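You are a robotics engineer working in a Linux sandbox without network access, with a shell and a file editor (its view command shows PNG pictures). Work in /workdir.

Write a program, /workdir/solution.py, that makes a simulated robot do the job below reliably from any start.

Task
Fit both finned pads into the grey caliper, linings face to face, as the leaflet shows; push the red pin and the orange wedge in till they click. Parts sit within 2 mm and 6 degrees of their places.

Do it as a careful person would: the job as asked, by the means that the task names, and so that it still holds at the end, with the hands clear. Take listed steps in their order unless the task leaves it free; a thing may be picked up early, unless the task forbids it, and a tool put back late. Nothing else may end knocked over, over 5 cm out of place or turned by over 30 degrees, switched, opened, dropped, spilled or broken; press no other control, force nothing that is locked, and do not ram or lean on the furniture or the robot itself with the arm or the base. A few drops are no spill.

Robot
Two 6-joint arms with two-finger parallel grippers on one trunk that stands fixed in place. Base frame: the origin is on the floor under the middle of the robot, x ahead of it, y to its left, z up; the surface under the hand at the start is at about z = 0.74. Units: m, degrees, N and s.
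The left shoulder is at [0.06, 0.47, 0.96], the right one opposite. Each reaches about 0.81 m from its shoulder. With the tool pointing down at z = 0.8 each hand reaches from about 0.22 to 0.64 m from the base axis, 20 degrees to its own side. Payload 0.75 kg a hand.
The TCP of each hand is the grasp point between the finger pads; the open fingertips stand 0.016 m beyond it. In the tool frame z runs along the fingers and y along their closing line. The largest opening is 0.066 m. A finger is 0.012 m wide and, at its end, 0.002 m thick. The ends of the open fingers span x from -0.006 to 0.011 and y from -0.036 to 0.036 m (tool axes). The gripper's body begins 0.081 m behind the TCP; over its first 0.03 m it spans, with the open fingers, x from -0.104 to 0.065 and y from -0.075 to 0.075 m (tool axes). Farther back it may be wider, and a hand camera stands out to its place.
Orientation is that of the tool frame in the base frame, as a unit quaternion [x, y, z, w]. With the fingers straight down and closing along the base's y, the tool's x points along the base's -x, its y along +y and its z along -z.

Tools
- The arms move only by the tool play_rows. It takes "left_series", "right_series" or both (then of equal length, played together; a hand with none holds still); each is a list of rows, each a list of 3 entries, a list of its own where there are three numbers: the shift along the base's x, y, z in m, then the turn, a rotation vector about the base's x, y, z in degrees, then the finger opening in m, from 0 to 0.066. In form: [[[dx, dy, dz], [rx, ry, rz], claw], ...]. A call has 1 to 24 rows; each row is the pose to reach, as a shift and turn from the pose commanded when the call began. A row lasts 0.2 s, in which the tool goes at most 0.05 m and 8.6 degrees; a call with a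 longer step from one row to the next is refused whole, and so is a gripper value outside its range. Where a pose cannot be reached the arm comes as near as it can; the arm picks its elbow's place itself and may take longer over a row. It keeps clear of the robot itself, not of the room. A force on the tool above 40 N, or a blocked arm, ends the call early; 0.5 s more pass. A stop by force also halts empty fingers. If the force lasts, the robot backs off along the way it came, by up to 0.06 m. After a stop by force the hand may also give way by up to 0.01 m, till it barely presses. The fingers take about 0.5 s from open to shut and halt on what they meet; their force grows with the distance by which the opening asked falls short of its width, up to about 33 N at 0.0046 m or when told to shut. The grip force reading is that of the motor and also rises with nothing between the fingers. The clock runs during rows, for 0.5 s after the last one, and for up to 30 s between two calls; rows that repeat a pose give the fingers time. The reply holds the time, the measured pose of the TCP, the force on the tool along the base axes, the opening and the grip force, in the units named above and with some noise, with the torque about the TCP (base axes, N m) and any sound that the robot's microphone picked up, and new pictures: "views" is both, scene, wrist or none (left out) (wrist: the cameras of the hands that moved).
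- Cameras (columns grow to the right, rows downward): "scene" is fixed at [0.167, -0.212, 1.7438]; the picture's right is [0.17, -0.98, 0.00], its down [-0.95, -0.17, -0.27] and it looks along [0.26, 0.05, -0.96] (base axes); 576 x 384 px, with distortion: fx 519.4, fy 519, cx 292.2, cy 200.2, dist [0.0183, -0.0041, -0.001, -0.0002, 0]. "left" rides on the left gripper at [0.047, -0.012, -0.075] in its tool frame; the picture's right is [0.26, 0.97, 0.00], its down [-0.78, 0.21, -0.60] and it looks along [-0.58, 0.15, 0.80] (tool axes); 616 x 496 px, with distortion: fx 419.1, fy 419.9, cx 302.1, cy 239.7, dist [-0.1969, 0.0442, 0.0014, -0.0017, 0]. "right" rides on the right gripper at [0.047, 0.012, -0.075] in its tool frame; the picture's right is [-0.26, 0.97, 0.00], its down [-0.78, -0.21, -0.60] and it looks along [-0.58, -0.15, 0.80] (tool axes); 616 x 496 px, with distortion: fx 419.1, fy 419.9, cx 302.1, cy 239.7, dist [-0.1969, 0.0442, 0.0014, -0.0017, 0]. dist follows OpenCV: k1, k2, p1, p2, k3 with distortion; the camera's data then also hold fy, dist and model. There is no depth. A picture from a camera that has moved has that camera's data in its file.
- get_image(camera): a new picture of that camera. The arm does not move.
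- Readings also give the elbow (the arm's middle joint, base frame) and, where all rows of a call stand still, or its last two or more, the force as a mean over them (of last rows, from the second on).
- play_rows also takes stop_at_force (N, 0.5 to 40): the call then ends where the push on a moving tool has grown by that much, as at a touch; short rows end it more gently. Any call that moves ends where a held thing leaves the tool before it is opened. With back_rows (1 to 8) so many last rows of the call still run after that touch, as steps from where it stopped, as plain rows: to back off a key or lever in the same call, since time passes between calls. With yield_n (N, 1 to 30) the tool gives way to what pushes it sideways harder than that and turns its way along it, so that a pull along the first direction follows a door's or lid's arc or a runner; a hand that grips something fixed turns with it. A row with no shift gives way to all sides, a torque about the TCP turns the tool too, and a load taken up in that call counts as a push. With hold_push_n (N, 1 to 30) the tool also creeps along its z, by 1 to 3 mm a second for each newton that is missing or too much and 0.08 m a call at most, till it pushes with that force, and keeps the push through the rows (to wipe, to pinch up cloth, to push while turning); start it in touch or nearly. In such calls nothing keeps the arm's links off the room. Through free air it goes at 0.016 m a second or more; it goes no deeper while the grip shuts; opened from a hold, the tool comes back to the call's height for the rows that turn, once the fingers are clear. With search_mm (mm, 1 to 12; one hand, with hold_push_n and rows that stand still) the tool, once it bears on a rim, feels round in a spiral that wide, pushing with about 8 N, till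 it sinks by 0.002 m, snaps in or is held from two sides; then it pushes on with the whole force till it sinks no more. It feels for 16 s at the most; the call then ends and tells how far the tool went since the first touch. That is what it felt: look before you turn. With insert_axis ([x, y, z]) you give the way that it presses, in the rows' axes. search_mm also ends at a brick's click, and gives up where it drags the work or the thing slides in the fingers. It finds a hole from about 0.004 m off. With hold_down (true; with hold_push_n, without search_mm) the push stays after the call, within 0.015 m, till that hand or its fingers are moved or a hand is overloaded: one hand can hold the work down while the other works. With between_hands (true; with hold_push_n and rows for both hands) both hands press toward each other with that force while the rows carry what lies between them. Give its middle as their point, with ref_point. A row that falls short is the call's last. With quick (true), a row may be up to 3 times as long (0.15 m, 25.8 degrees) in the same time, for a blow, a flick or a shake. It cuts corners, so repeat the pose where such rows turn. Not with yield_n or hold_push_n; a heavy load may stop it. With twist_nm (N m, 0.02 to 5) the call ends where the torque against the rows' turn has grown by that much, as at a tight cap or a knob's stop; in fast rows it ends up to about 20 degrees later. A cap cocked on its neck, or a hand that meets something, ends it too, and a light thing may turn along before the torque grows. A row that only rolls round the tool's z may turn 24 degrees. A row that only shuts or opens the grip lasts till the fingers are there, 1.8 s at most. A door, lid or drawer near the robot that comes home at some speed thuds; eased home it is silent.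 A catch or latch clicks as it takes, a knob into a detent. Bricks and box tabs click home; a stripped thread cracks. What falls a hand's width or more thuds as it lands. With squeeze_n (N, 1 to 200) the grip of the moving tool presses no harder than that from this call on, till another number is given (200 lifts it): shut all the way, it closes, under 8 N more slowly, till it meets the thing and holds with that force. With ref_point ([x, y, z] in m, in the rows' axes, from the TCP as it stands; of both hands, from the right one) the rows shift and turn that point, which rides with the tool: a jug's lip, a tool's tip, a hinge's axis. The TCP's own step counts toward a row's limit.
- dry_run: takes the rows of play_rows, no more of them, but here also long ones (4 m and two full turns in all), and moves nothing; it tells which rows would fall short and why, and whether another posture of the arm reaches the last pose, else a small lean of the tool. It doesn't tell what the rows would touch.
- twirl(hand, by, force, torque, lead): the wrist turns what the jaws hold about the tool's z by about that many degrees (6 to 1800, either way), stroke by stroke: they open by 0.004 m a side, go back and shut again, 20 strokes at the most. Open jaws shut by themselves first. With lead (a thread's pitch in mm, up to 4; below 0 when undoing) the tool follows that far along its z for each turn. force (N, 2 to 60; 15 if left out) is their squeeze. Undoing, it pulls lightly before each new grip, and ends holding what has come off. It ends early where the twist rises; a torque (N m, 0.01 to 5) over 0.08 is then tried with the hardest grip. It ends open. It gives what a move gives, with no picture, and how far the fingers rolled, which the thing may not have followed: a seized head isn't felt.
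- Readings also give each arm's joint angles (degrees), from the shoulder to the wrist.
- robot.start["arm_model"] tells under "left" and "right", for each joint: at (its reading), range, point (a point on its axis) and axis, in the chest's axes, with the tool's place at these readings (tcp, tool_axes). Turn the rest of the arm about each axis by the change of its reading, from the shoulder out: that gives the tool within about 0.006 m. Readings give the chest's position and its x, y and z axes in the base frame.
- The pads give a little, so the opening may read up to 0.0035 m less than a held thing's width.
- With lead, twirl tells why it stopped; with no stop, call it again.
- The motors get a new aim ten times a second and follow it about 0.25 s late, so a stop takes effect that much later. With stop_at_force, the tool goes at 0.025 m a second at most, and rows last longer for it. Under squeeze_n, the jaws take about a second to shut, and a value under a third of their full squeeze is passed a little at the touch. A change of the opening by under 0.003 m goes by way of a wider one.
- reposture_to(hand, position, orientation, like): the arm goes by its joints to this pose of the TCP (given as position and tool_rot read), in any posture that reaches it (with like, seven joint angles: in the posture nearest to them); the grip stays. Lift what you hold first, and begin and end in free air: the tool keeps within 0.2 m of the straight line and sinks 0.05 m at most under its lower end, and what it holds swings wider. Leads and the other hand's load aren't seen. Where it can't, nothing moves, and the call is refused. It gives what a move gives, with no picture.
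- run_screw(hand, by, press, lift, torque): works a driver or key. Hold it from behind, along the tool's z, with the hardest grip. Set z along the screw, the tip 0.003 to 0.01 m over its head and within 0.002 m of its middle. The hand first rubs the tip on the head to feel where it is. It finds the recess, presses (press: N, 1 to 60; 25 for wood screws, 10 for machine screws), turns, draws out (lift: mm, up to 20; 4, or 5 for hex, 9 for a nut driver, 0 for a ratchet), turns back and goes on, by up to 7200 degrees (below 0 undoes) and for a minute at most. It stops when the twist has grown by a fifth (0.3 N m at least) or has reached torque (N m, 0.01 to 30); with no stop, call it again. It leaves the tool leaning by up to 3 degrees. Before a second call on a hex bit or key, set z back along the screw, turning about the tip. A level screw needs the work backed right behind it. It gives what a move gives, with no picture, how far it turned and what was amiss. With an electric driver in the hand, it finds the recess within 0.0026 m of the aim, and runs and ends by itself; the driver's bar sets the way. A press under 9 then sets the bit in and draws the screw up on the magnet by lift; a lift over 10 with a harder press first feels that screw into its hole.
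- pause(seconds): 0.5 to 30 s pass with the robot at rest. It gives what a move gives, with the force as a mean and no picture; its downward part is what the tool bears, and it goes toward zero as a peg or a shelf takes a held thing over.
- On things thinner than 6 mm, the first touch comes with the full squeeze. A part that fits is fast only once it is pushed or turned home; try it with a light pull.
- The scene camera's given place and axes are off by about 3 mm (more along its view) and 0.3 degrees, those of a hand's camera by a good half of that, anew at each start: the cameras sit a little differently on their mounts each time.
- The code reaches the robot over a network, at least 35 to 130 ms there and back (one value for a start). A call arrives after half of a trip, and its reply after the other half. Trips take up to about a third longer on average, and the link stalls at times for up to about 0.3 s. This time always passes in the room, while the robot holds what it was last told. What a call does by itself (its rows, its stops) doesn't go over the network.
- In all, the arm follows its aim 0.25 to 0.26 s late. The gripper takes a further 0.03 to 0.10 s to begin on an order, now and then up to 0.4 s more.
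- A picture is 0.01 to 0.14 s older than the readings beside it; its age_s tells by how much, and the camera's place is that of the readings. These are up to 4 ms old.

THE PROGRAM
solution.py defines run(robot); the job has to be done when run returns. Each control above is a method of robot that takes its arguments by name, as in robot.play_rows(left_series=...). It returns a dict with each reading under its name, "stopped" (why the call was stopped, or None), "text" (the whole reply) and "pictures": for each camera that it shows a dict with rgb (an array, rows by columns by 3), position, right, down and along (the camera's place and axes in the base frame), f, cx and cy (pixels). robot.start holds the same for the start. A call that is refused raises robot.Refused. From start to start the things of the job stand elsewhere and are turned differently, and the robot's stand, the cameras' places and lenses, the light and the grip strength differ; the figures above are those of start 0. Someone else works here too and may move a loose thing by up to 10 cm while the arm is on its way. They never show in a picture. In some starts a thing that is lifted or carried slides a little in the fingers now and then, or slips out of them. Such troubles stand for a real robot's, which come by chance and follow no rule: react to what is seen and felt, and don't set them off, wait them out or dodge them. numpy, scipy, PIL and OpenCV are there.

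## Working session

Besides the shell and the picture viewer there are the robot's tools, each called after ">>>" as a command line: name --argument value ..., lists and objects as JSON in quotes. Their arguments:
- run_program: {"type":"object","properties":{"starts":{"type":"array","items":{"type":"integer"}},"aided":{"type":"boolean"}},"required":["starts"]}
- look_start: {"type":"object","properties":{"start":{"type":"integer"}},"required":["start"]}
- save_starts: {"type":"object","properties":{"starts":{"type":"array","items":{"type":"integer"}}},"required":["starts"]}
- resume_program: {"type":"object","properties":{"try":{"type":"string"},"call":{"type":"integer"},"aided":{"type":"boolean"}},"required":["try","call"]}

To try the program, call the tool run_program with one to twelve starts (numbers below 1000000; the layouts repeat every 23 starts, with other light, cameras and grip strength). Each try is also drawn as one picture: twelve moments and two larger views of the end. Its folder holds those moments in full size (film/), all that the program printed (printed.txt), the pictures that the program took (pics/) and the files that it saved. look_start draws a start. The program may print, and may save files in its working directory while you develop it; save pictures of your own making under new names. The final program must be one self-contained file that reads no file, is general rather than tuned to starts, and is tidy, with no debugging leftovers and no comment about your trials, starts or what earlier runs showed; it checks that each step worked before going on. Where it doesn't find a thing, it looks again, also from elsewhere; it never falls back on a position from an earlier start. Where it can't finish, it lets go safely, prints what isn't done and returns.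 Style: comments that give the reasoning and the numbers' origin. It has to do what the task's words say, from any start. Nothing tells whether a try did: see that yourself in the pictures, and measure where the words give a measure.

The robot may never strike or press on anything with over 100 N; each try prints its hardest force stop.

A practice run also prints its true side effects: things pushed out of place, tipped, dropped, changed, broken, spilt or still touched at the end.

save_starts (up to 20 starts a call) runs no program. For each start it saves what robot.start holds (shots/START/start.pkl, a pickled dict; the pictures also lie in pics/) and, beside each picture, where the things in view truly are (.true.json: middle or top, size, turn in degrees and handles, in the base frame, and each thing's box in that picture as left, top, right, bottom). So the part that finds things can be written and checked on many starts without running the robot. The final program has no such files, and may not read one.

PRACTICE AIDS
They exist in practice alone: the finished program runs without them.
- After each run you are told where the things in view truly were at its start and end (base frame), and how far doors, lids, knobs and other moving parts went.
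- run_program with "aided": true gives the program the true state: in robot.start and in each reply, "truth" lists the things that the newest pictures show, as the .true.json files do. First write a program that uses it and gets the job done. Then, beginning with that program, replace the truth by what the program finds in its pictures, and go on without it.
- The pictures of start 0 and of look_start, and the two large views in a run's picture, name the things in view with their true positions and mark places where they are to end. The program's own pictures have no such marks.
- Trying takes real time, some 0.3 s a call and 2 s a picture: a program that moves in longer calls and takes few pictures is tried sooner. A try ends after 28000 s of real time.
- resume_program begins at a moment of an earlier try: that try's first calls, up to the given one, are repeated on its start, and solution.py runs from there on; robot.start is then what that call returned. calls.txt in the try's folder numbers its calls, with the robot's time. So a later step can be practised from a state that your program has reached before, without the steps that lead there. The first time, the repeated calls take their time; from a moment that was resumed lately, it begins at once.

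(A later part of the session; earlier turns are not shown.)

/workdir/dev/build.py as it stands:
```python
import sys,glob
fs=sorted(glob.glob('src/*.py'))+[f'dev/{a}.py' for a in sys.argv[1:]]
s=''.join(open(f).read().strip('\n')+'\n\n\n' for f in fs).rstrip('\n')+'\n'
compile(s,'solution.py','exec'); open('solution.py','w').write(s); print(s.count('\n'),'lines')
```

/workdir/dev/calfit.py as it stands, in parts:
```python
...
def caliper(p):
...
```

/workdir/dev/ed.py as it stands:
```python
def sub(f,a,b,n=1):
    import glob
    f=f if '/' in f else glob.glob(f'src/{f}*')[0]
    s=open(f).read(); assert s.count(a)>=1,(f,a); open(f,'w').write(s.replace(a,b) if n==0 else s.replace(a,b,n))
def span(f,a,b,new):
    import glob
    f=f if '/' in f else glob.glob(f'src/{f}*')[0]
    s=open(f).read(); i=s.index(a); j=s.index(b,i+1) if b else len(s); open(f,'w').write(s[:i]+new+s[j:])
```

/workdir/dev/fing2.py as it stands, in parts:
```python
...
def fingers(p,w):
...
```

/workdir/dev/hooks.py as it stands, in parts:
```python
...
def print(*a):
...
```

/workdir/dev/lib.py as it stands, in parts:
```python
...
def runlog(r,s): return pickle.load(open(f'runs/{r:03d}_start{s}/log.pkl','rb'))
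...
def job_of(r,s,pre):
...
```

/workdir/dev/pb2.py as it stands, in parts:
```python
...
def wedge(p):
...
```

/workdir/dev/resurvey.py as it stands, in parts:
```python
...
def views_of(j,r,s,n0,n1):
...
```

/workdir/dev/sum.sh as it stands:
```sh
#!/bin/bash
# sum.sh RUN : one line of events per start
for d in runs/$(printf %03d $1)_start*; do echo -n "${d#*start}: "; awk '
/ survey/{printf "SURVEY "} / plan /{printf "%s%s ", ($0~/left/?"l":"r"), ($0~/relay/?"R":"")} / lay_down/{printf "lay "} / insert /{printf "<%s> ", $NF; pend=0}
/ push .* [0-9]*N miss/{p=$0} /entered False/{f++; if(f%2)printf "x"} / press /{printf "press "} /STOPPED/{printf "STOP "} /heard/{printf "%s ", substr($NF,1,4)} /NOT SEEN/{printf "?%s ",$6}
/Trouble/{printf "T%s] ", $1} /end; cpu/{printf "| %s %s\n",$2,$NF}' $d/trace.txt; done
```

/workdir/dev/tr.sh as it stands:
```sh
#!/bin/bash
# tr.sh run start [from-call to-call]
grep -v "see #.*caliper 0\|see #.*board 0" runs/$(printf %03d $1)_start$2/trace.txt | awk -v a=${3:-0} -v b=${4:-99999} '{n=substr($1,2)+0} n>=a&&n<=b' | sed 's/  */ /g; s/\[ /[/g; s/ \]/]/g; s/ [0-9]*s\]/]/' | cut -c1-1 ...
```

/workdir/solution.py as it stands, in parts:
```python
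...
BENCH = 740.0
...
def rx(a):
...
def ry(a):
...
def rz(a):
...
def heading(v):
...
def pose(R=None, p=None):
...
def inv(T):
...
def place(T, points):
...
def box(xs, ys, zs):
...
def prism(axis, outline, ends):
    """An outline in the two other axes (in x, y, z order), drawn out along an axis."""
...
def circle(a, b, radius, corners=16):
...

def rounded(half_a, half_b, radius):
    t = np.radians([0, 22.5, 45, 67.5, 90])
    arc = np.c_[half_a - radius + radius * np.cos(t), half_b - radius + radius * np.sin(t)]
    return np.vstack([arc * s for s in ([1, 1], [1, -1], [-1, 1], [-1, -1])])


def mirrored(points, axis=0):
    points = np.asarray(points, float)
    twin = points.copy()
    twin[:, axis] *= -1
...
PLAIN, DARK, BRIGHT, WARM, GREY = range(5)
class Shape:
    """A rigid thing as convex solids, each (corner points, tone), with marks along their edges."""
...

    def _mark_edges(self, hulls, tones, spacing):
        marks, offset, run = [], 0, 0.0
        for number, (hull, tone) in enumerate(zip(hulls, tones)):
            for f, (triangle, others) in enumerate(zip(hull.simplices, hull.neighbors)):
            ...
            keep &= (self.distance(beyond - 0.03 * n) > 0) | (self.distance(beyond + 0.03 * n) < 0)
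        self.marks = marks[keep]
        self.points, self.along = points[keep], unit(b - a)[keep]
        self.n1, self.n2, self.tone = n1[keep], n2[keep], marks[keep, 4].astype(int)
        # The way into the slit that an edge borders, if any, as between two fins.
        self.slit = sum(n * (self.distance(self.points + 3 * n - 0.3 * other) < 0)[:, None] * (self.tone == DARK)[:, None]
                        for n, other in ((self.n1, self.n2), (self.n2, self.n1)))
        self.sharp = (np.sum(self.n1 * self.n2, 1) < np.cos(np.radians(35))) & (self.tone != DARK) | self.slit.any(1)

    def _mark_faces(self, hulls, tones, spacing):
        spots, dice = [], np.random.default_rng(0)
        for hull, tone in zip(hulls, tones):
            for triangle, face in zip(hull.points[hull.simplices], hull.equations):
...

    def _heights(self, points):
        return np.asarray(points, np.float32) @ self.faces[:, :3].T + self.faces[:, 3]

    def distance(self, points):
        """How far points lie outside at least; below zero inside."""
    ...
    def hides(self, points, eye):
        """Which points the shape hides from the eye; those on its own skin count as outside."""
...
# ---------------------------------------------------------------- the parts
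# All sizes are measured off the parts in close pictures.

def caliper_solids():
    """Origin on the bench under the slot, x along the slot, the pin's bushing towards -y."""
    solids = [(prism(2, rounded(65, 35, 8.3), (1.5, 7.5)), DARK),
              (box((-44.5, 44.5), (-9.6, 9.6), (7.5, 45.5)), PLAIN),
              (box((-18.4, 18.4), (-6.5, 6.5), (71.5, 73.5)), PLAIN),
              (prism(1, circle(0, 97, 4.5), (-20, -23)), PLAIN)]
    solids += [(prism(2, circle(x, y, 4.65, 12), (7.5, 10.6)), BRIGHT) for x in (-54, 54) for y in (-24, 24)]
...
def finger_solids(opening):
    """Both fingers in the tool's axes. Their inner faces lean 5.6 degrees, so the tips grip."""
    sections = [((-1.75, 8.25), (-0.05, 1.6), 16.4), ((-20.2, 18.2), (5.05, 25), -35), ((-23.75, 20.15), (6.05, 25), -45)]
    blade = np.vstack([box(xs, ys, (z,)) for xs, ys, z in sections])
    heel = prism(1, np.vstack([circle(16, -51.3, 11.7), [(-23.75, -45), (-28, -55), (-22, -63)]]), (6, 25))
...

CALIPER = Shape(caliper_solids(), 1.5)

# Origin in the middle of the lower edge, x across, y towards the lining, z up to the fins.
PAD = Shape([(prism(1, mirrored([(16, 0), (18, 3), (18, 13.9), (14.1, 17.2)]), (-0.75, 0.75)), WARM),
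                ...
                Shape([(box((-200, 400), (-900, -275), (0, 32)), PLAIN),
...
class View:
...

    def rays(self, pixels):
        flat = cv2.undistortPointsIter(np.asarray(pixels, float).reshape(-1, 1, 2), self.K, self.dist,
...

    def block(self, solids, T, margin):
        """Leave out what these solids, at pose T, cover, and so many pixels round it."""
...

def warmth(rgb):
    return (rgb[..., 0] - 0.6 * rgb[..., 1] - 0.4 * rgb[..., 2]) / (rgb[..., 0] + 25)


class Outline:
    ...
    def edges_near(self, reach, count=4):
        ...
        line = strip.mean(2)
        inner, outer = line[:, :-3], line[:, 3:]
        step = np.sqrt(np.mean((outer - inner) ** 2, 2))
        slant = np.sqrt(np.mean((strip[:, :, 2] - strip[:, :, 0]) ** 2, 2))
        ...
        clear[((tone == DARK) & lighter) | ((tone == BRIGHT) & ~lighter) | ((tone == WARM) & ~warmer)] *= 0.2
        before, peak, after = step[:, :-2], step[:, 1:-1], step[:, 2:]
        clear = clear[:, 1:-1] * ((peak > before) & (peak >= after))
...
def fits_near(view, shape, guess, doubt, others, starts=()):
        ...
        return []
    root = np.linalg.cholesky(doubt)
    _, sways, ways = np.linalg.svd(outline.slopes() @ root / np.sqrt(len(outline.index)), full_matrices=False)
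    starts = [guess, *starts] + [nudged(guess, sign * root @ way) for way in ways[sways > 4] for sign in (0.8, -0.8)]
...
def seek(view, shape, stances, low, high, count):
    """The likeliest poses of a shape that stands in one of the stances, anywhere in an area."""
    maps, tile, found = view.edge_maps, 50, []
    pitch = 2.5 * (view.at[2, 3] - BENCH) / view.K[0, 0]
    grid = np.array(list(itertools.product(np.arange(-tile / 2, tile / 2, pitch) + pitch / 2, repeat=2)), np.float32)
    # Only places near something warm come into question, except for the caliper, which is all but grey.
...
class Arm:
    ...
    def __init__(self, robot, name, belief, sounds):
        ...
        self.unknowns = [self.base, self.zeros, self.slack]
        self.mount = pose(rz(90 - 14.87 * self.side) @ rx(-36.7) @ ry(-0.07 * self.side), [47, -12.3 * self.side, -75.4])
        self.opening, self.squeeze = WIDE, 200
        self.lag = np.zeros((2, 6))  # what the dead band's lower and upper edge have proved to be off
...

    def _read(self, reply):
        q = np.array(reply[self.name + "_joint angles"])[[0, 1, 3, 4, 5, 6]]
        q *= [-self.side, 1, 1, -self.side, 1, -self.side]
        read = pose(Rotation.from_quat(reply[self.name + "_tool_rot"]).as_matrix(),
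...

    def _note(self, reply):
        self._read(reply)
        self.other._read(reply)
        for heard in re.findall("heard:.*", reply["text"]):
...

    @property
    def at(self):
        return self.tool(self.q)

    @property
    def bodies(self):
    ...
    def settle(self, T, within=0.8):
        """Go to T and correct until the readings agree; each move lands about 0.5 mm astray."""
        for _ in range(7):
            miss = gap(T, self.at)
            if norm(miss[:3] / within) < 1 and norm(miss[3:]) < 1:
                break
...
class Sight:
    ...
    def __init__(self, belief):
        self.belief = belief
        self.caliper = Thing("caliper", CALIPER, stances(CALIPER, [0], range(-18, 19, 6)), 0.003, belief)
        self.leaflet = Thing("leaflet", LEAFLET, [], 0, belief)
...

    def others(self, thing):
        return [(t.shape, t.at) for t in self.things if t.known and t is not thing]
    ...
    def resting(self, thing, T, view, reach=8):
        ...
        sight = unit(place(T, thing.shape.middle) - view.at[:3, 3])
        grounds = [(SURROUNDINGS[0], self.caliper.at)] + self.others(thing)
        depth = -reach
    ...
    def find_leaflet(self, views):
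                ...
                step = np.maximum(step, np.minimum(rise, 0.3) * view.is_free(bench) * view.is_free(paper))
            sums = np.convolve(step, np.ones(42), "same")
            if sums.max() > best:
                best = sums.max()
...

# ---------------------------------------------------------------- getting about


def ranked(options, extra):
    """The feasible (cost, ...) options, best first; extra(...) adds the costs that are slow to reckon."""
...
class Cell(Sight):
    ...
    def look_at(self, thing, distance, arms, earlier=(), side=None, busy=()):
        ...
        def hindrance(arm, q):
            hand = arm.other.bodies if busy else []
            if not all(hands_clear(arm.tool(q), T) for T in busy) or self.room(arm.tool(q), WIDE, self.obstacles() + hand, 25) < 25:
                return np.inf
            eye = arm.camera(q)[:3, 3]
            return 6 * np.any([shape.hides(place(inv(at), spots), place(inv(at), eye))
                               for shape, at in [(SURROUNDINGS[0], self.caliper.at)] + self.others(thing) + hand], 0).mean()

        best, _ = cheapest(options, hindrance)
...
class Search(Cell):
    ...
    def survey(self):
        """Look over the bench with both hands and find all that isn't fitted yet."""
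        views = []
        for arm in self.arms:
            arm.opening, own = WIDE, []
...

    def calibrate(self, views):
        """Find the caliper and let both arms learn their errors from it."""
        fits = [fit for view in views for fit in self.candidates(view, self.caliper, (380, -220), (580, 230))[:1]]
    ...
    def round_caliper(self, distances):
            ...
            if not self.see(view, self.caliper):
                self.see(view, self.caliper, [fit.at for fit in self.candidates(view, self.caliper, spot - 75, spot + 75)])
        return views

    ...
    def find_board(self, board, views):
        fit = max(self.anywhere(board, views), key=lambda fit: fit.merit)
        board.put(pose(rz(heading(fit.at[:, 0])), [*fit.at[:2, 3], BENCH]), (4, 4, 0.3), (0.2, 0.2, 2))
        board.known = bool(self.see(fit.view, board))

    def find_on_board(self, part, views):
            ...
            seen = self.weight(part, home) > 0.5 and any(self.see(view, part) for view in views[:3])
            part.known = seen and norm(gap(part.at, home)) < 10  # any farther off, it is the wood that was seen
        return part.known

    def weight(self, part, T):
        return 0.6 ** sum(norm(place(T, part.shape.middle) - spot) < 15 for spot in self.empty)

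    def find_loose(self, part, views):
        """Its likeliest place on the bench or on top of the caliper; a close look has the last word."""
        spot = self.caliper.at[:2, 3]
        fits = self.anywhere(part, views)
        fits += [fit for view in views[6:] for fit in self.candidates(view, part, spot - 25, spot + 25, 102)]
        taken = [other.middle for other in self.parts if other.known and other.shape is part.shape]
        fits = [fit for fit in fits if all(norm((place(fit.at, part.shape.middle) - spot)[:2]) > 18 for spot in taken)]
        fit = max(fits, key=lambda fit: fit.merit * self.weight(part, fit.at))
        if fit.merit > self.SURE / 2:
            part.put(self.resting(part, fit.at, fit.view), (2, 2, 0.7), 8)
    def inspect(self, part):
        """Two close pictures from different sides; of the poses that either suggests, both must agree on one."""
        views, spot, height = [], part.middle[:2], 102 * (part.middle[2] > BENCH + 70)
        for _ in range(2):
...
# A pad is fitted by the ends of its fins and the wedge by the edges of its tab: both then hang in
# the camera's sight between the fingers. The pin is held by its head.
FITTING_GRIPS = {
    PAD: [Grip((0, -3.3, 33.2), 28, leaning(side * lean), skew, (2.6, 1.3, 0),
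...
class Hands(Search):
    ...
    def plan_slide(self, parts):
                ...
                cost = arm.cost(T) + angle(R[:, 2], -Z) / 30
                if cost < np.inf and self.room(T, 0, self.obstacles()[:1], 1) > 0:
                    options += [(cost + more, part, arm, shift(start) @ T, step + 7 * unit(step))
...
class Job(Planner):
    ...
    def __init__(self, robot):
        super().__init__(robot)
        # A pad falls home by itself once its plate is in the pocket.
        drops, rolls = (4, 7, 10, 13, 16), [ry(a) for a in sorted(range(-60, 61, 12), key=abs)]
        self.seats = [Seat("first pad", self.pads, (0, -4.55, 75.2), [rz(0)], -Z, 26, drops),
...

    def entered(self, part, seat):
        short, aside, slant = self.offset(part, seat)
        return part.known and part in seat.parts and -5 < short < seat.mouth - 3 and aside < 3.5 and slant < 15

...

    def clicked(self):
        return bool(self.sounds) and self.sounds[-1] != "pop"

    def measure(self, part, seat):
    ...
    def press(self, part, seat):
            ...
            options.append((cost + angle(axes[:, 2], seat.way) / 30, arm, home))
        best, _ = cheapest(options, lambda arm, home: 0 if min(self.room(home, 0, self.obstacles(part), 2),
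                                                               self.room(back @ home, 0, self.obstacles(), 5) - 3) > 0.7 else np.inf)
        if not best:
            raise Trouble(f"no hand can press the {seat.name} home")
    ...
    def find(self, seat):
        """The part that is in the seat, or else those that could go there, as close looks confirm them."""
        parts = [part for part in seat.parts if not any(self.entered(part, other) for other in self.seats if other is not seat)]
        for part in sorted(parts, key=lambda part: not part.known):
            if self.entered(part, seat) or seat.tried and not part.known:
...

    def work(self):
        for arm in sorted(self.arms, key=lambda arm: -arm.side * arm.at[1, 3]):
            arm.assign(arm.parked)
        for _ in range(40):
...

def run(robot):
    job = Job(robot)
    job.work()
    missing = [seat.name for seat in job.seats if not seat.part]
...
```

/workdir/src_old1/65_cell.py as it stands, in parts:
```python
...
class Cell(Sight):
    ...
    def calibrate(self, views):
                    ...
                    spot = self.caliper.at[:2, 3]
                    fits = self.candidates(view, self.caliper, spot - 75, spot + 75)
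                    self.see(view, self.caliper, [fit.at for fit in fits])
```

>>> resume_program --try "031_start173" --call 354

```text
start 173: the program ran to its end; ended at 1353 s after 142 calls; force stops 0; side effects: none; picture: runs/034_start173/film.png
truly, at the start (base frame, m): finned pad middle [0.335, 0.207, 0.749], turned -22.0 degrees; finned pad middle [0.466, 0.156, 0.743], turned -96.0 degrees; pad pin middle [0.31, -0.186, 0.766], turned 38.0 degrees; transport wedge middle [0.376, -0.161, 0.779], turned -66.0 degrees; pad board middle [0.38, 0.155, 0.752], turned -88.0 degrees; bar end stopper middle [0.35, 0.342, 0.768], turned -90.0 degrees; pin board middle [0.343, -0.175, 0.754], turned -66.0 degrees; lock collar middle [0.35, 0.404, 0.772], turned 2.0 degrees; brake leaflet middle [0.649, 0.085, 0.873], turned -84.0 degrees; chain box middle [0.325, -0.33, 0.754], turned -2.0 degrees; address label middle [0.49, -0.39, 0.815], turned -90.0 degrees; right grip rest middle [0.35, 0.46, 0.756], turned -90.0 degrees; cleat box middle [0.31, -0.41, 0.753], turned 3.0 degrees; flanged grip middle [0.35, 0.497, 0.772], turned -3.0 degrees; label feeder middle [0.516, -0.39, 0.777], turned -90.0 degrees; sealant bottle middle [0.285, -0.485, 0.777], turned -90.0 degrees
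truly, at the end (base frame, m): finned pad middle [0.45, -0.013, 0.834], turned 90.0 degrees; finned pad middle [0.45, -0.027, 0.834], turned -90.0 degrees; pad pin middle [0.45, -0.027, 0.837], turned -180.0 degrees; transport wedge middle [0.45, -0.02, 0.847], turned 90.0 degrees; bar end stopper middle [0.35, 0.342, 0.768], turned -90.0 degrees; lock collar middle [0.35, 0.404, 0.772], turned 2.0 degrees; chain box middle [0.325, -0.33, 0.754], turned -2.0 degrees; cleat box middle [0.31, -0.41, 0.753], turned 3.0 degrees; address label middle [0.49, -0.39, 0.815], turned -90.0 degrees; sealant bottle middle [0.285, -0.485, 0.777], turned -90.0 degrees; flanged grip middle [0.35, 0.497, 0.772], turned -3.0 degrees; right grip rest middle [0.35, 0.46, 0.756], turned -90.0 degrees; rim tape roll middle [0.37, -0.485, 0.753], turned -90.0 degrees; pin board middle [0.343, -0.175, 0.754], turned -66.0 degrees; label feeder middle [0.516, -0.39, 0.777], turned -90.0 degrees; pad board middle [0.379, 0.155, 0.752], turned -88.0 degrees
truly, parts that move: shipping carton left bottom flap turns from 90 (shut) to 0 (open) degrees: 0 at the start, 0 to 0 on the way, 0 at the end; shipping carton left wall turns from 90 (shut) to 0 (open) degrees: 2 at the start, 2 to 2 on the way, 2 at the end; shipping carton front bottom flap turns from 90 (shut) to 0 (open) degrees: 0 at the start, 0 to 0 on the way, 0 at the end
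Both pads, the pin and the wedge are fitted.
```

```bash
cd /workdir && bash dev/sum.sh 34; python3 dev/mkres.py 31 161 240
```

```text
173: SURVEY ?pin r <pin> snap r <wedge> snap pop' press snap | 1353s] 92s
2099 lines
call 240
```

```bash
cd /workdir && bash dev/tr.sh 34 173 | grep -v "caliper\|board" | tail -32 | cut -c1-130; cat > dev/t1.py <<'EOF'
from resurvey import *
L=runlog(31,161); e=[e for e in L['extra']['travels'] if e['n']>=263][0]
j=job_of(31,161,e['pre']); t=[p for p in j.pads if not p.holder][0]; t.known=False; V=views_of(j,31,161,241,263)
j.find_loose(t,V); print(t.middle,t.at,j.leaflet.at[:3,3]); t0=time.time(); p=j.plan([t],j.seats[1]); print(p and (p[1].name,p[2].width),time.time()-t0); print(j.plan_slide([t]))
EOF
python3 dev/t1.py
```

```text
[102] see #50 l wedge 0.50 n241 [-0. -0.5 -0.5 -0.6 -0.2 -0.3]
[102] entered True nose [0.6 -0.5 29.4] tail [0.4 0.1 29.4]
[103] push [-0.3 -0.1 -3.5] 0N miss [-0.5 -0.5 0.1] F [-1.7, -0.2, 3.1] w 27.1 q2 77
[104] push [0.5 0.5 -3.5] 0N miss [-0.1 -0.3 0.8] F [2.8, 1.0, 4.8] w 27.1 q2 77
[105] push [0.1 0.3 -3.5] 0N miss [0.1 -0. 1.3] F [4.6, 1.7, 5.6] w 27.1 q2 78
[106] push [-0.1 0. -3.5] 0N miss [-0. 0.1 1.3] F [2.2, 0.7, 5.8] w 27.1 q2 78
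[107] push [-0. -0.1 -3.5] 0N miss [-0.1 0.1 -0.4] F [-1.5, 0.0, 4.9] w 27.1 q2 78
[108] push [0.1 -0. -3.5] 0N miss [0.1 0.2 1.] F [3.5, 2.6, 5.7] w 27.1 q2 78
[109] push [-0.1 -0.2 -3.5] 0N miss [0.4 0.1 1.8] F [5.5, 3.7, 6.2] w 27.1 q2 78
[110] push [-0.4 -0.1 -3.5] 3N miss [-0.6 -0.5 -2.9] F [-8.1, -4.5, 2.7] w 27.1 q2 78
[111] push [0.6 0.5 -3.5] 1N miss [-0. -0.8 0.7] F [1.1, 1.1, 5.6] w 27.1 q2 78
[112] !! ['heard: snap']
[112] push [0. 0.8 -3.5] 1N miss [-0.2 -0.1 2.4] F [-6.6, -6.3, 7.5] w 27.1 q2 79
[113] !! ['heard: pop']
[115] entered True nose [0. 0. 0.4] tail [0. 0. 0.4]
[115] measure wedge wedge
[121] see #53 l wedge 0.46 n143 [-0.1 -0. -0.1 0.1 -0.3 0.3]
[121] see #54 r wedge 0.52 n162 [0.1 0. 0.1 0.3 -0.4 0.7]
[121] entered True nose [0.4 0.2 -0.] tail [-0.2 -0.2 -0.]
[121] press wedge wedge
[130] push [-0.3 0.5 -3.5] 0N miss [-0.8 0.8 1.1] F [1.3, 1.5, 5.8] w 0.0 q2 64
[131] !! ['heard: snap']
[131] push [0.8 -0.8 -3.5] 0N miss [-0.3 0.4 1.9] F [-0.9, 2.0, 8.2] w 0.0 q2 65
[133] push [-7.5 -4.3 31.5] 0N miss [-0.6 -0.2 -0.5] F [-0.2, -2.6, -8.6] w 0.0 q2 65
[133] entered True nose [0.4 0.2 -0.] tail [-0.2 -0.2 -0.]
[133] measure wedge wedge
[140] see #57 l wedge 0.49 n141 [-0.1 -0. 0.2 0.1 -0.4 0.3]
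[140] see #58 r wedge 0.53 n162 [-0. -0. -0.1 0.3 -0.1 0.8]
[140] entered True nose [0.2 0.2 0.1] tail [-0.3 -0.2 0.1]
[142] >> Both pads, the pin and the wedge are fitted.
[142] peak 273 MB
[142] end; cpu 92s
[ 587.13 -119.53  758.41] [[   0.94    0.33   -0.07  589.2 ]
 [   0.05    0.07    1.   -138.81]
 [   0.34   -0.94    0.05  755.31]
 [   0.      0.      0.      1.  ]] [600.25 -39.43 740.3 ]
('right', 28) 4.820260047912598
[<lib.Thing object at 0x7f9e1109e8b0>, <lib.Arm object at 0x7f9e10d1cc20>, array([[   0.09,   -0.93,    0.37,  580.79],
       [  -0.92,    0.06,    0.38, -122.78],
       [  -0.37,   -0.37,   -0.85,  776.53],
       [   0.  ,    0.  ,    0.  ,    1.  ]]), array([-33.5 , -58.02,   0.  ])]
```

```bash
cd /workdir; sed -n 1,102p src/10_geometry.py; awk 'length>120{print FILENAME": "FNR": "length}' src/*.py; python3 -m pyflakes --version; python3 -m pycodestyle --version
```

```text
import contextlib
import functools
import heapq
import itertools
import re

import cv2
import numpy as np
from scipy.linalg import block_diag
from scipy.spatial import ConvexHull
from scipy.spatial.transform import Rotation

# ---------------------------------------------------------------- geometry
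# Millimetres and degrees throughout; a pose is a 4 x 4 matrix.

BENCH = 740.0
X, Y, Z = np.eye(3)


def norm(v):
    return float(np.linalg.norm(v))


def unit(v):
    v = np.asarray(v, float)
    return v / np.maximum(np.linalg.norm(v, axis=-1, keepdims=True), 1e-12)


def rx(a):
    c, s = np.cos(np.radians(a)), np.sin(np.radians(a))
    return np.array([[1, 0, 0], [0, c, -s], [0, s, c]])


def ry(a):
    c, s = np.cos(np.radians(a)), np.sin(np.radians(a))
    return np.array([[c, 0, s], [0, 1, 0], [-s, 0, c]])


def rz(a):
    c, s = np.cos(np.radians(a)), np.sin(np.radians(a))
    return np.array([[c, -s, 0], [s, c, 0], [0, 0, 1]])


def turn(vector):
    return cv2.Rodrigues(np.radians(np.asarray(vector, float)))[0]


def rotvec(R):
    return Rotation.from_matrix(R[:3, :3]).as_rotvec(degrees=True)


def angle(a, b):
    return float(np.degrees(np.arccos(np.clip(unit(a) @ unit(b), -1, 1))))


def heading(v):
    return float(np.degrees(np.arctan2(v[1], v[0])))


def pose(R=None, p=None):
    T = np.eye(4)
    if R is not None:
        T[:3, :3] = R
    if p is not None:
        T[:3, 3] = p
    return T


def shift(p):
    return pose(None, p)


def inv(T):
    return pose(T[:3, :3].T, -T[:3, :3].T @ T[:3, 3])


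def place(T, points):
    return np.asarray(points, float) @ T[:3, :3].T + T[:3, 3]


def nudged(T, step):
    """T shifted by step[:3] and turned about its own origin by step[3:] (outer axes)."""
    return pose(turn(step[3:]) @ T[:3, :3], T[:3, 3] + step[:3])


def gap(A, B):
    """The step that nudges B to A."""
    return np.r_[A[:3, 3] - B[:3, 3], rotvec(A[:3, :3] @ B[:3, :3].T)]


def spread(shifts, turns, T=None):
    """Covariance of a pose known to so many mm and degrees, the turns about T's axes if given."""
    axes = np.eye(6) if T is None else block_diag(np.eye(3), T[:3, :3])
    return axes @ np.diag(np.r_[np.ones(3) * shifts, np.ones(3) * turns] ** 2) @ axes.T


def about(doubt, T, point):
    """The covariance of T if the turns of this doubt go about a point given in T's axes."""
    carry = np.eye(6)
    carry[:3, 3:] = np.radians(np.cross(T[:3, :3] @ point, np.eye(3))).T
    return carry @ doubt @ carry.T

src/10_geometry.py: 177: 122
src/20_parts.py: 36: 122
src/50_arm.py: 112: 121
src/65_cell.py: 142: 132
src/65_cell.py: 146: 124
src/68_search.py: 69: 123
src/80_job.py: 255: 133
src/80_job.py: 267: 128
python3.13: No module named pyflakes
python3.13: No module named pycodestyle
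```

```bash
cd /workdir && cp -r src keep/src034 && python3 - <<'EOF'
exec(open('dev/ed.py').read())
sub('10','import contextlib','''"""Fits two finned brake pads into a caliper and secures them with the pin and the wedge.

The pockets leave about half a millimetre of play, while the arms' readings are off by several
millimetres and degrees. So everything goes by the hand cameras: edge models of the things are
fitted to the pictures, and one filter learns from each fit both where the thing is and how the
arm errs. One hand holds a part while the other watches it go in. A seat counts as filled only
when two more pictures show the part in it and, for pin and wedge, the catch has taken. After any
trouble the hands are freed, and the next step is chosen from what is then seen.
"""

import contextlib''')
sub('10','BENCH = 740.0\n','BENCH = 740.0  # the height of the bench\'s top, as the robot\'s data give it\n')
sub('10','''def rounded(half_a, half_b, radius):
''','''def rounded(half_a, half_b, radius):
    """A rectangle with round corners."""
''')
sub('10','''def mirrored(points, axis=0):
''','''def mirrored(points, axis=0):
    """The points together with their mirror images."""
''')
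sub('10','''    def _mark_edges(self, hulls, tones, spacing):
''','''    def _mark_edges(self, hulls, tones, spacing):
        """Points along the edges, each with its edge's direction and its two faces' normals."""
''')
sub('10','''    def _mark_faces(self, hulls, tones, spacing):
''','''    def _mark_faces(self, hulls, tones, spacing):
        """Spots strewn over the faces, at which the colour is checked."""
''')
sub('10','''    def _heights(self, points):
''','''    def _heights(self, points):
        """How far each point lies above each face."""
''')
sub('10','''        self.marks = marks[keep]
''','')
sub('10','''        self.slit = sum(n * (self.distance(self.points + 3 * n - 0.3 * other) < 0)[:, None] * (self.tone == DARK)[:, None]
                        for n, other in ((self.n1, self.n2), (self.n2, self.n1)))
        self.sharp = (np.sum(self.n1 * self.n2, 1) < np.cos(np.radians(35))) & (self.tone != DARK) | self.slit.any(1)
''','''        dark = self.tone == DARK
        self.slit = sum(n * (dark & (self.distance(self.points + 3 * n - 0.3 * other) < 0))[:, None]
                        for n, other in ((self.n1, self.n2), (self.n2, self.n1)))
        # Within the outline only shading shows an edge, which takes a marked bend and a light colour.
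        self.sharp = (np.sum(self.n1 * self.n2, 1) < np.cos(np.radians(35))) & ~dark | self.slit.any(1)
''')
sub('20','''# All sizes are measured off the parts in close pictures.''','''# All sizes are measured off the parts in close pictures. The number after a shape's solids is the
# spacing of its edge marks: about three pixels at the distance from which it is looked at.''')
sub('20','''    sections = [((-1.75, 8.25), (-0.05, 1.6), 16.4), ((-20.2, 18.2), (5.05, 25), -35), ((-23.75, 20.15), (6.05, 25), -45)]''',
'''    sections = [((-1.75, 8.25), (-0.05, 1.6), 16.4), ((-20.2, 18.2), (5.05, 25), -35),
                ((-23.75, 20.15), (6.05, 25), -45)]''')
sub('20','''(1.5, 7.5)), DARK),
              (box((-44.5, 44.5), (-9.6, 9.6), (7.5, 45.5)), PLAIN),
              (box((-18.4, 18.4), (-6.5, 6.5), (71.5, 73.5)), PLAIN),
              (prism(1, circle(0, 97, 4.5), (-20, -23)), PLAIN)]''','''(1.5, 7.5)), DARK),  # base plate
              (box((-44.5, 44.5), (-9.6, 9.6), (7.5, 45.5)), PLAIN),  # stand
              (box((-18.4, 18.4), (-6.5, 6.5), (71.5, 73.5)), PLAIN),  # floor of the slot
              (prism(1, circle(0, 97, 4.5), (-20, -23)), PLAIN)]  # bushing''')
sub('50','''        self.mount = pose(rz(90 - 14.87 * self.side) @ rx(-36.7) @ ry(-0.07 * self.side), [47, -12.3 * self.side, -75.4])
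''','''        # The camera in the tool's axes, as the robot's data give it.
        self.mount = pose(rz(90 - 14.87 * self.side) @ rx(-36.7) @ ry(-0.07 * self.side),
                          [47, -12.3 * self.side, -75.4])
''')
sub('65','''            if not all(hands_clear(arm.tool(q), T) for T in busy) or self.room(arm.tool(q), WIDE, self.obstacles() + hand, 25) < 25:
                return np.inf
            eye = arm.camera(q)[:3, 3]
            return 6 * np.any([shape.hides(place(inv(at), spots), place(inv(at), eye))
                               for shape, at in [(SURROUNDINGS[0], self.caliper.at)] + self.others(thing) + hand], 0).mean()
''','''            if not all(hands_clear(arm.tool(q), T) for T in busy):
                return np.inf
            if self.room(arm.tool(q), WIDE, self.obstacles() + hand, 25) < 25:
                return np.inf
            eye, screens = arm.camera(q)[:3, 3], [self.bench, *self.others(thing), *hand]
            hidden = [shape.hides(place(inv(at), spots), place(inv(at), eye)) for shape, at in screens]
            return 6 * np.any(hidden, 0).mean()
''')
sub('60','''    def others(self, thing):''','''    @property
    def bench(self):
        return SURROUNDINGS[0], self.caliper.at

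    def others(self, thing):''')
sub('60','''grounds = [(SURROUNDINGS[0], self.caliper.at)] + self.others(thing)''','''grounds = [self.bench, *self.others(thing)]''')
sub('70','self.obstacles()[:1]','[self.bench]',0); sub('80','self.obstacles()[:1]','[self.bench]',0)
sub('68','''                self.see(view, self.caliper, [fit.at for fit in self.candidates(view, self.caliper, spot - 75, spot + 75)])
''','''                fits = self.candidates(view, self.caliper, spot - 75, spot + 75)
                self.see(view, self.caliper, [fit.at for fit in fits])
''')
sub('68','''        fit = max(self.anywhere(board, views), key=lambda fit: fit.merit)
        board.put(pose(rz(heading(fit.at[:, 0])), [*fit.at[:2, 3], BENCH]), (4, 4, 0.3), (0.2, 0.2, 2))
        board.known = bool(self.see(fit.view, board))
''','''        """Its best fit in any view, set flat on the bench."""
        fit = max(self.anywhere(board, views), key=lambda fit: fit.merit, default=None)
        if fit:
            board.put(pose(rz(heading(fit.at[:, 0])), [*fit.at[:2, 3], BENCH]), (4, 4, 0.3), (0.2, 0.2, 2))
            board.known = bool(self.see(fit.view, board))
''')
sub('68','''self.weight(part, fit.at))
        if fit.merit''','''self.weight(part, fit.at), default=None)
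        if fit and fit.merit''')
sub('68','''    def weight(self, part, T):
''','''    def weight(self, part, T):
        """Each close look that showed nothing at a place makes that place less likely."""
''')
sub('80','''        best, _ = cheapest(options, lambda arm, home: 0 if min(self.room(home, 0, self.obstacles(part), 2),
                                                               self.room(back @ home, 0, self.obstacles(), 5) - 3) > 0.7 else np.inf)
''','''
        def hindrance(_, home):
            rooms = self.room(home, 0, self.obstacles(part), 2), self.room(back @ home, 0, self.obstacles(), 5) - 3
            return 0 if min(rooms) > 0.7 else np.inf

        best, _ = cheapest(options, hindrance)
''')
sub('80','''        parts = [part for part in seat.parts if not any(self.entered(part, other) for other in self.seats if other is not seat)]
''','''        others = [other for other in self.seats if other is not seat]
        parts = [part for part in seat.parts if not any(self.entered(part, other) for other in others)]
''')
EOF
awk 'length>120{print FILENAME": "FNR": "length}' src/*.py
python3 dev/build.py; python3 - <<'EOF'
import ast,re
s=open('/workdir/solution.py').read(); t=ast.parse(s)
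names=[n.name for n in ast.walk(t) if isinstance(n,(ast.FunctionDef,ast.ClassDef))]
names+=[n.attr for n in ast.walk(t) if isinstance(n,ast.Attribute) and isinstance(n.ctx,ast.Store)]
names+=[n.id for n in ast.walk(t) if isinstance(n,ast.Name) and isinstance(n.ctx,ast.Store)]
loads={n.attr for n in ast.walk(t) if isinstance(n,ast.Attribute) and isinstance(n.ctx,ast.Load)}|{n.id for n in ast.walk(t) if isinstance(n,ast.Name) and isinstance(n.ctx,ast.Load)}
print(sorted(set(names)-loads))
for f in ast.walk(t):
    if isinstance(f,ast.FunctionDef):
        l={n.id for n in ast.walk(f) if isinstance(n,ast.Name) and isinstance(n.ctx,ast.Load)}
        u=[a.arg for a in f.args.args if a.arg not in l]+[n.id for n in ast.walk(f) if isinstance(n,ast.Name) and isinstance(n.ctx,ast.Store) and n.id not in l]
        u=[x for x in u if x!='_']
        if u: print(f.name,u)
EOF
grep -n "squeeze\|\.rays\|on_level" src/*.py
```

```text
2003 lines
['_', 'on_level']
rescue ['arm']
tightness ['arm']
src/30_view.py:42:    def on_level(self, pixels, z):
src/30_view.py:43:        rays = self.rays(pixels)
src/50_arm.py:115:        self.opening, self.squeeze = WIDE, 200
src/50_arm.py:180:                reply = self.robot.play_rows(**{self.name + "_series": rows}, squeeze_n=self.squeeze, **options)
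src/50_arm.py:246:    def grip(self, opening, squeeze=200):
src/50_arm.py:247:        self.opening, self.squeeze = opening, squeeze
```

```bash
cd /workdir && python3 - <<'EOF'
exec(open('dev/ed.py').read())
span('30','    def rays(self, pixels):','    def block(','')
sub('30','''def warmth(rgb):
''','''def warmth(rgb):
    """How far a colour tends to red: under 0.12 for greys, more for wood, copper, orange and red."""
''')
sub('30','''        inner, outer = line[:, :-3], line[:, 3:]
''','''        # An edge is clear where the step across it stands out from the change along it and from the grain.
        inner, outer = line[:, :-3], line[:, 3:]
''')
sub('30','''        before, peak, after = step''','''        # A parabola through each peak and its neighbours places the edge between the samples.
        before, peak, after = step''')
sub('30','''    """The likeliest poses of a shape that stands in one of the stances, anywhere in an area."""
''','''    """The likeliest poses of a shape that stands in one of the stances, anywhere in an area.

    Within a 50 mm tile the perspective hardly changes, so one sketch is slid over it, 2.5 pixels a step."""
''')
sub('30','''    root = np.linalg.cholesky(doubt)
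''','''    # The sways are how many pixels the outline may be off, in each of six independent ways.
    root = np.linalg.cholesky(doubt)
''')
sub('50','self.opening, self.squeeze = WIDE, 200','self.opening = WIDE')
sub('50',', squeeze_n=self.squeeze','')
sub('50','''    def grip(self, opening, squeeze=200):
        self.opening, self.squeeze = opening, squeeze
''','''    def grip(self, opening):
        """Three rows cover the gripper's delay and its half second of travel."""
        self.opening = opening
''')
sub('50','''    def _read(self, reply):
''','''    def _read(self, reply):
        """Joints and opening from a reply. The third of its seven angles is fixed, and the arms are mirror images."""
''')
sub('50','''    def _note(self, reply):
''','''    def _note(self, reply):
        """Keep both arms' readings, and what was heard."""
''')
sub('60','''        self.caliper = Thing("caliper"''','''        # The caliper is bolted down with its slot pointing away from the robot; the boards are loose.
        self.caliper = Thing("caliper"''')
sub('60','''            sums = np.convolve(step, np.ones(42), "same")
''','''            sums = np.convolve(step, np.ones(42), "same")  # it is 420 mm wide
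''')
sub('65','''# ---------------------------------------------------------------- getting about
''','''# ---------------------------------------------------------------- getting about
# Choices are weighed by costs. Their yardstick is Arm.strain: a joint 10 degrees beyond its easy
# range costs 1. What can't be done costs infinitely much.
''')
sub('20','''CALIPER = Shape(caliper_solids(), 1.5)
''','''CALIPER = Shape(caliper_solids(), 1.5)
CALIPER_TOP = 102  # a part that slips may come to lie up there
''')
span('68','''        views = []
        for arm in self.arms:''','''    def calibrate(''','''        far, near = [], []
        for arm in self.arms:
            arm.opening, own = WIDE, []
            for q in self.overviews(arm):
                self.travel(arm, q)
                own.append(arm.picture())
            if not self.caliper.known:
                arm.find_mount(own)
            far += [arm.take_up(view) for view in own]
        self.rounds += 1
        loose = [thing for thing in (*self.boards, self.wedge, self.pin, *self.pads) if not thing.holder]
        if not self.caliper.known:
            near = self.calibrate(far)
        elif not all(thing.known for thing in loose):
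            near = self.round_caliper((250, 250))
        for view in far + near:
            view.at = view.arm.camera(view.q)
        self.find_leaflet(far)
        for thing in loose:
            thing.known = False
        for thing in loose:
            if thing in self.boards:
                self.find_board(thing, far)
            elif not self.find_on_board(thing, far + near):
                self.find_loose(thing, far, near)

''')
sub('68','''    def find_loose(self, part, views):''','''    def find_loose(self, part, far, near):''')
sub('68','''        fits = self.anywhere(part, views)
        fits += [fit for view in views[6:] for fit in self.candidates(view, part, spot - 25, spot + 25, 102)]''','''        fits = self.anywhere(part, far + near)
        fits += [fit for view in near for fit in self.candidates(view, part, spot - 25, spot + 25, CALIPER_TOP)]''')
sub('68','102 * (part','CALIPER_TOP * (part')
sub('68','''"""Find the caliper and let both arms learn their errors from it."""''','''"""Find the caliper, wherever both arms reach it, and let them learn their errors from it."""''')
sub('68','''  # any farther off, it is the wood that was seen''','''  # the rests and the holder allow no more''')
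sub('70','''# the camera's sight between the fingers. The pin is held by its head.
''','''# the camera's sight between the fingers. The pin is held by its head. The cheapest leans are those
# at which the wrist is at ease over the caliper.
''')
sub('80','''        # A pad falls home by itself once its plate is in the pocket.
''','''        # The seats follow from the shapes: the pads' holes and the pin lie on the bushing's axis, and
        # the wedge's shoulders on the caliper's top. A pad falls home once its plate is in the pocket.
''')
sub('80','''    def entered(self, part, seat):
''','''    def entered(self, part, seat):
        """Whether it is 3 mm in or more; the other pocket, 9 mm aside, must not count."""
''')
sub('80','''    def clicked(self):
''','''    def clicked(self):
        """Whether a catch has taken, and not let go again, since the present part was brought."""
''')
sub('80','''    def work(self):
''','''    def work(self):
        """Fill the seats in order; a plain job takes ten attempts, which leaves thirty for troubles."""
''')
sub('80','''        for _ in range(7):
            release()
''','''        # A move lands about as far astray as the pocket has play: try lightly, look, and aim anew.
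        for _ in range(7):
            release()
''')
sub('80','''def run(robot):
''','''def run(robot):
    """Do the job, and say what is left undone."""
''')
EOF
awk 'length>120{print FILENAME": "FNR": "length}' src/*.py; python3 dev/build.py; grep -n "#" solution.py | grep -i "run\b\|runs\|start\|trial\|tries\|earlier\|test\|debug"; grep -n '"""' solution.py | grep -i "runs\|start\|trial\|tries\|earlier\|test\|debug"; python3 -c "import solution"; cp -r src keep/src035
```

```text
2014 lines
181:        # An edge shows nothing where it is buried, or where one of its faces runs on flush.
371:        self.sought = {}  # what earlier searches found in it
686:# Links and joint ranges are those of robot.start["arm_model"].
695:# lies at this x and z from a shoulder; both are mapped with dry_run.
849:        """How awkward a posture is: near a straight elbow or wrist, the end of a joint or an earlier failure."""
1238:        """A picture that shows much of a thing: from that side, or from above but unlike earlier ones.
```

```bash
cd /workdir; md5sum solution.py
```

```text
cf15debf7068ccb9236010638b52edfc  solution.py
```

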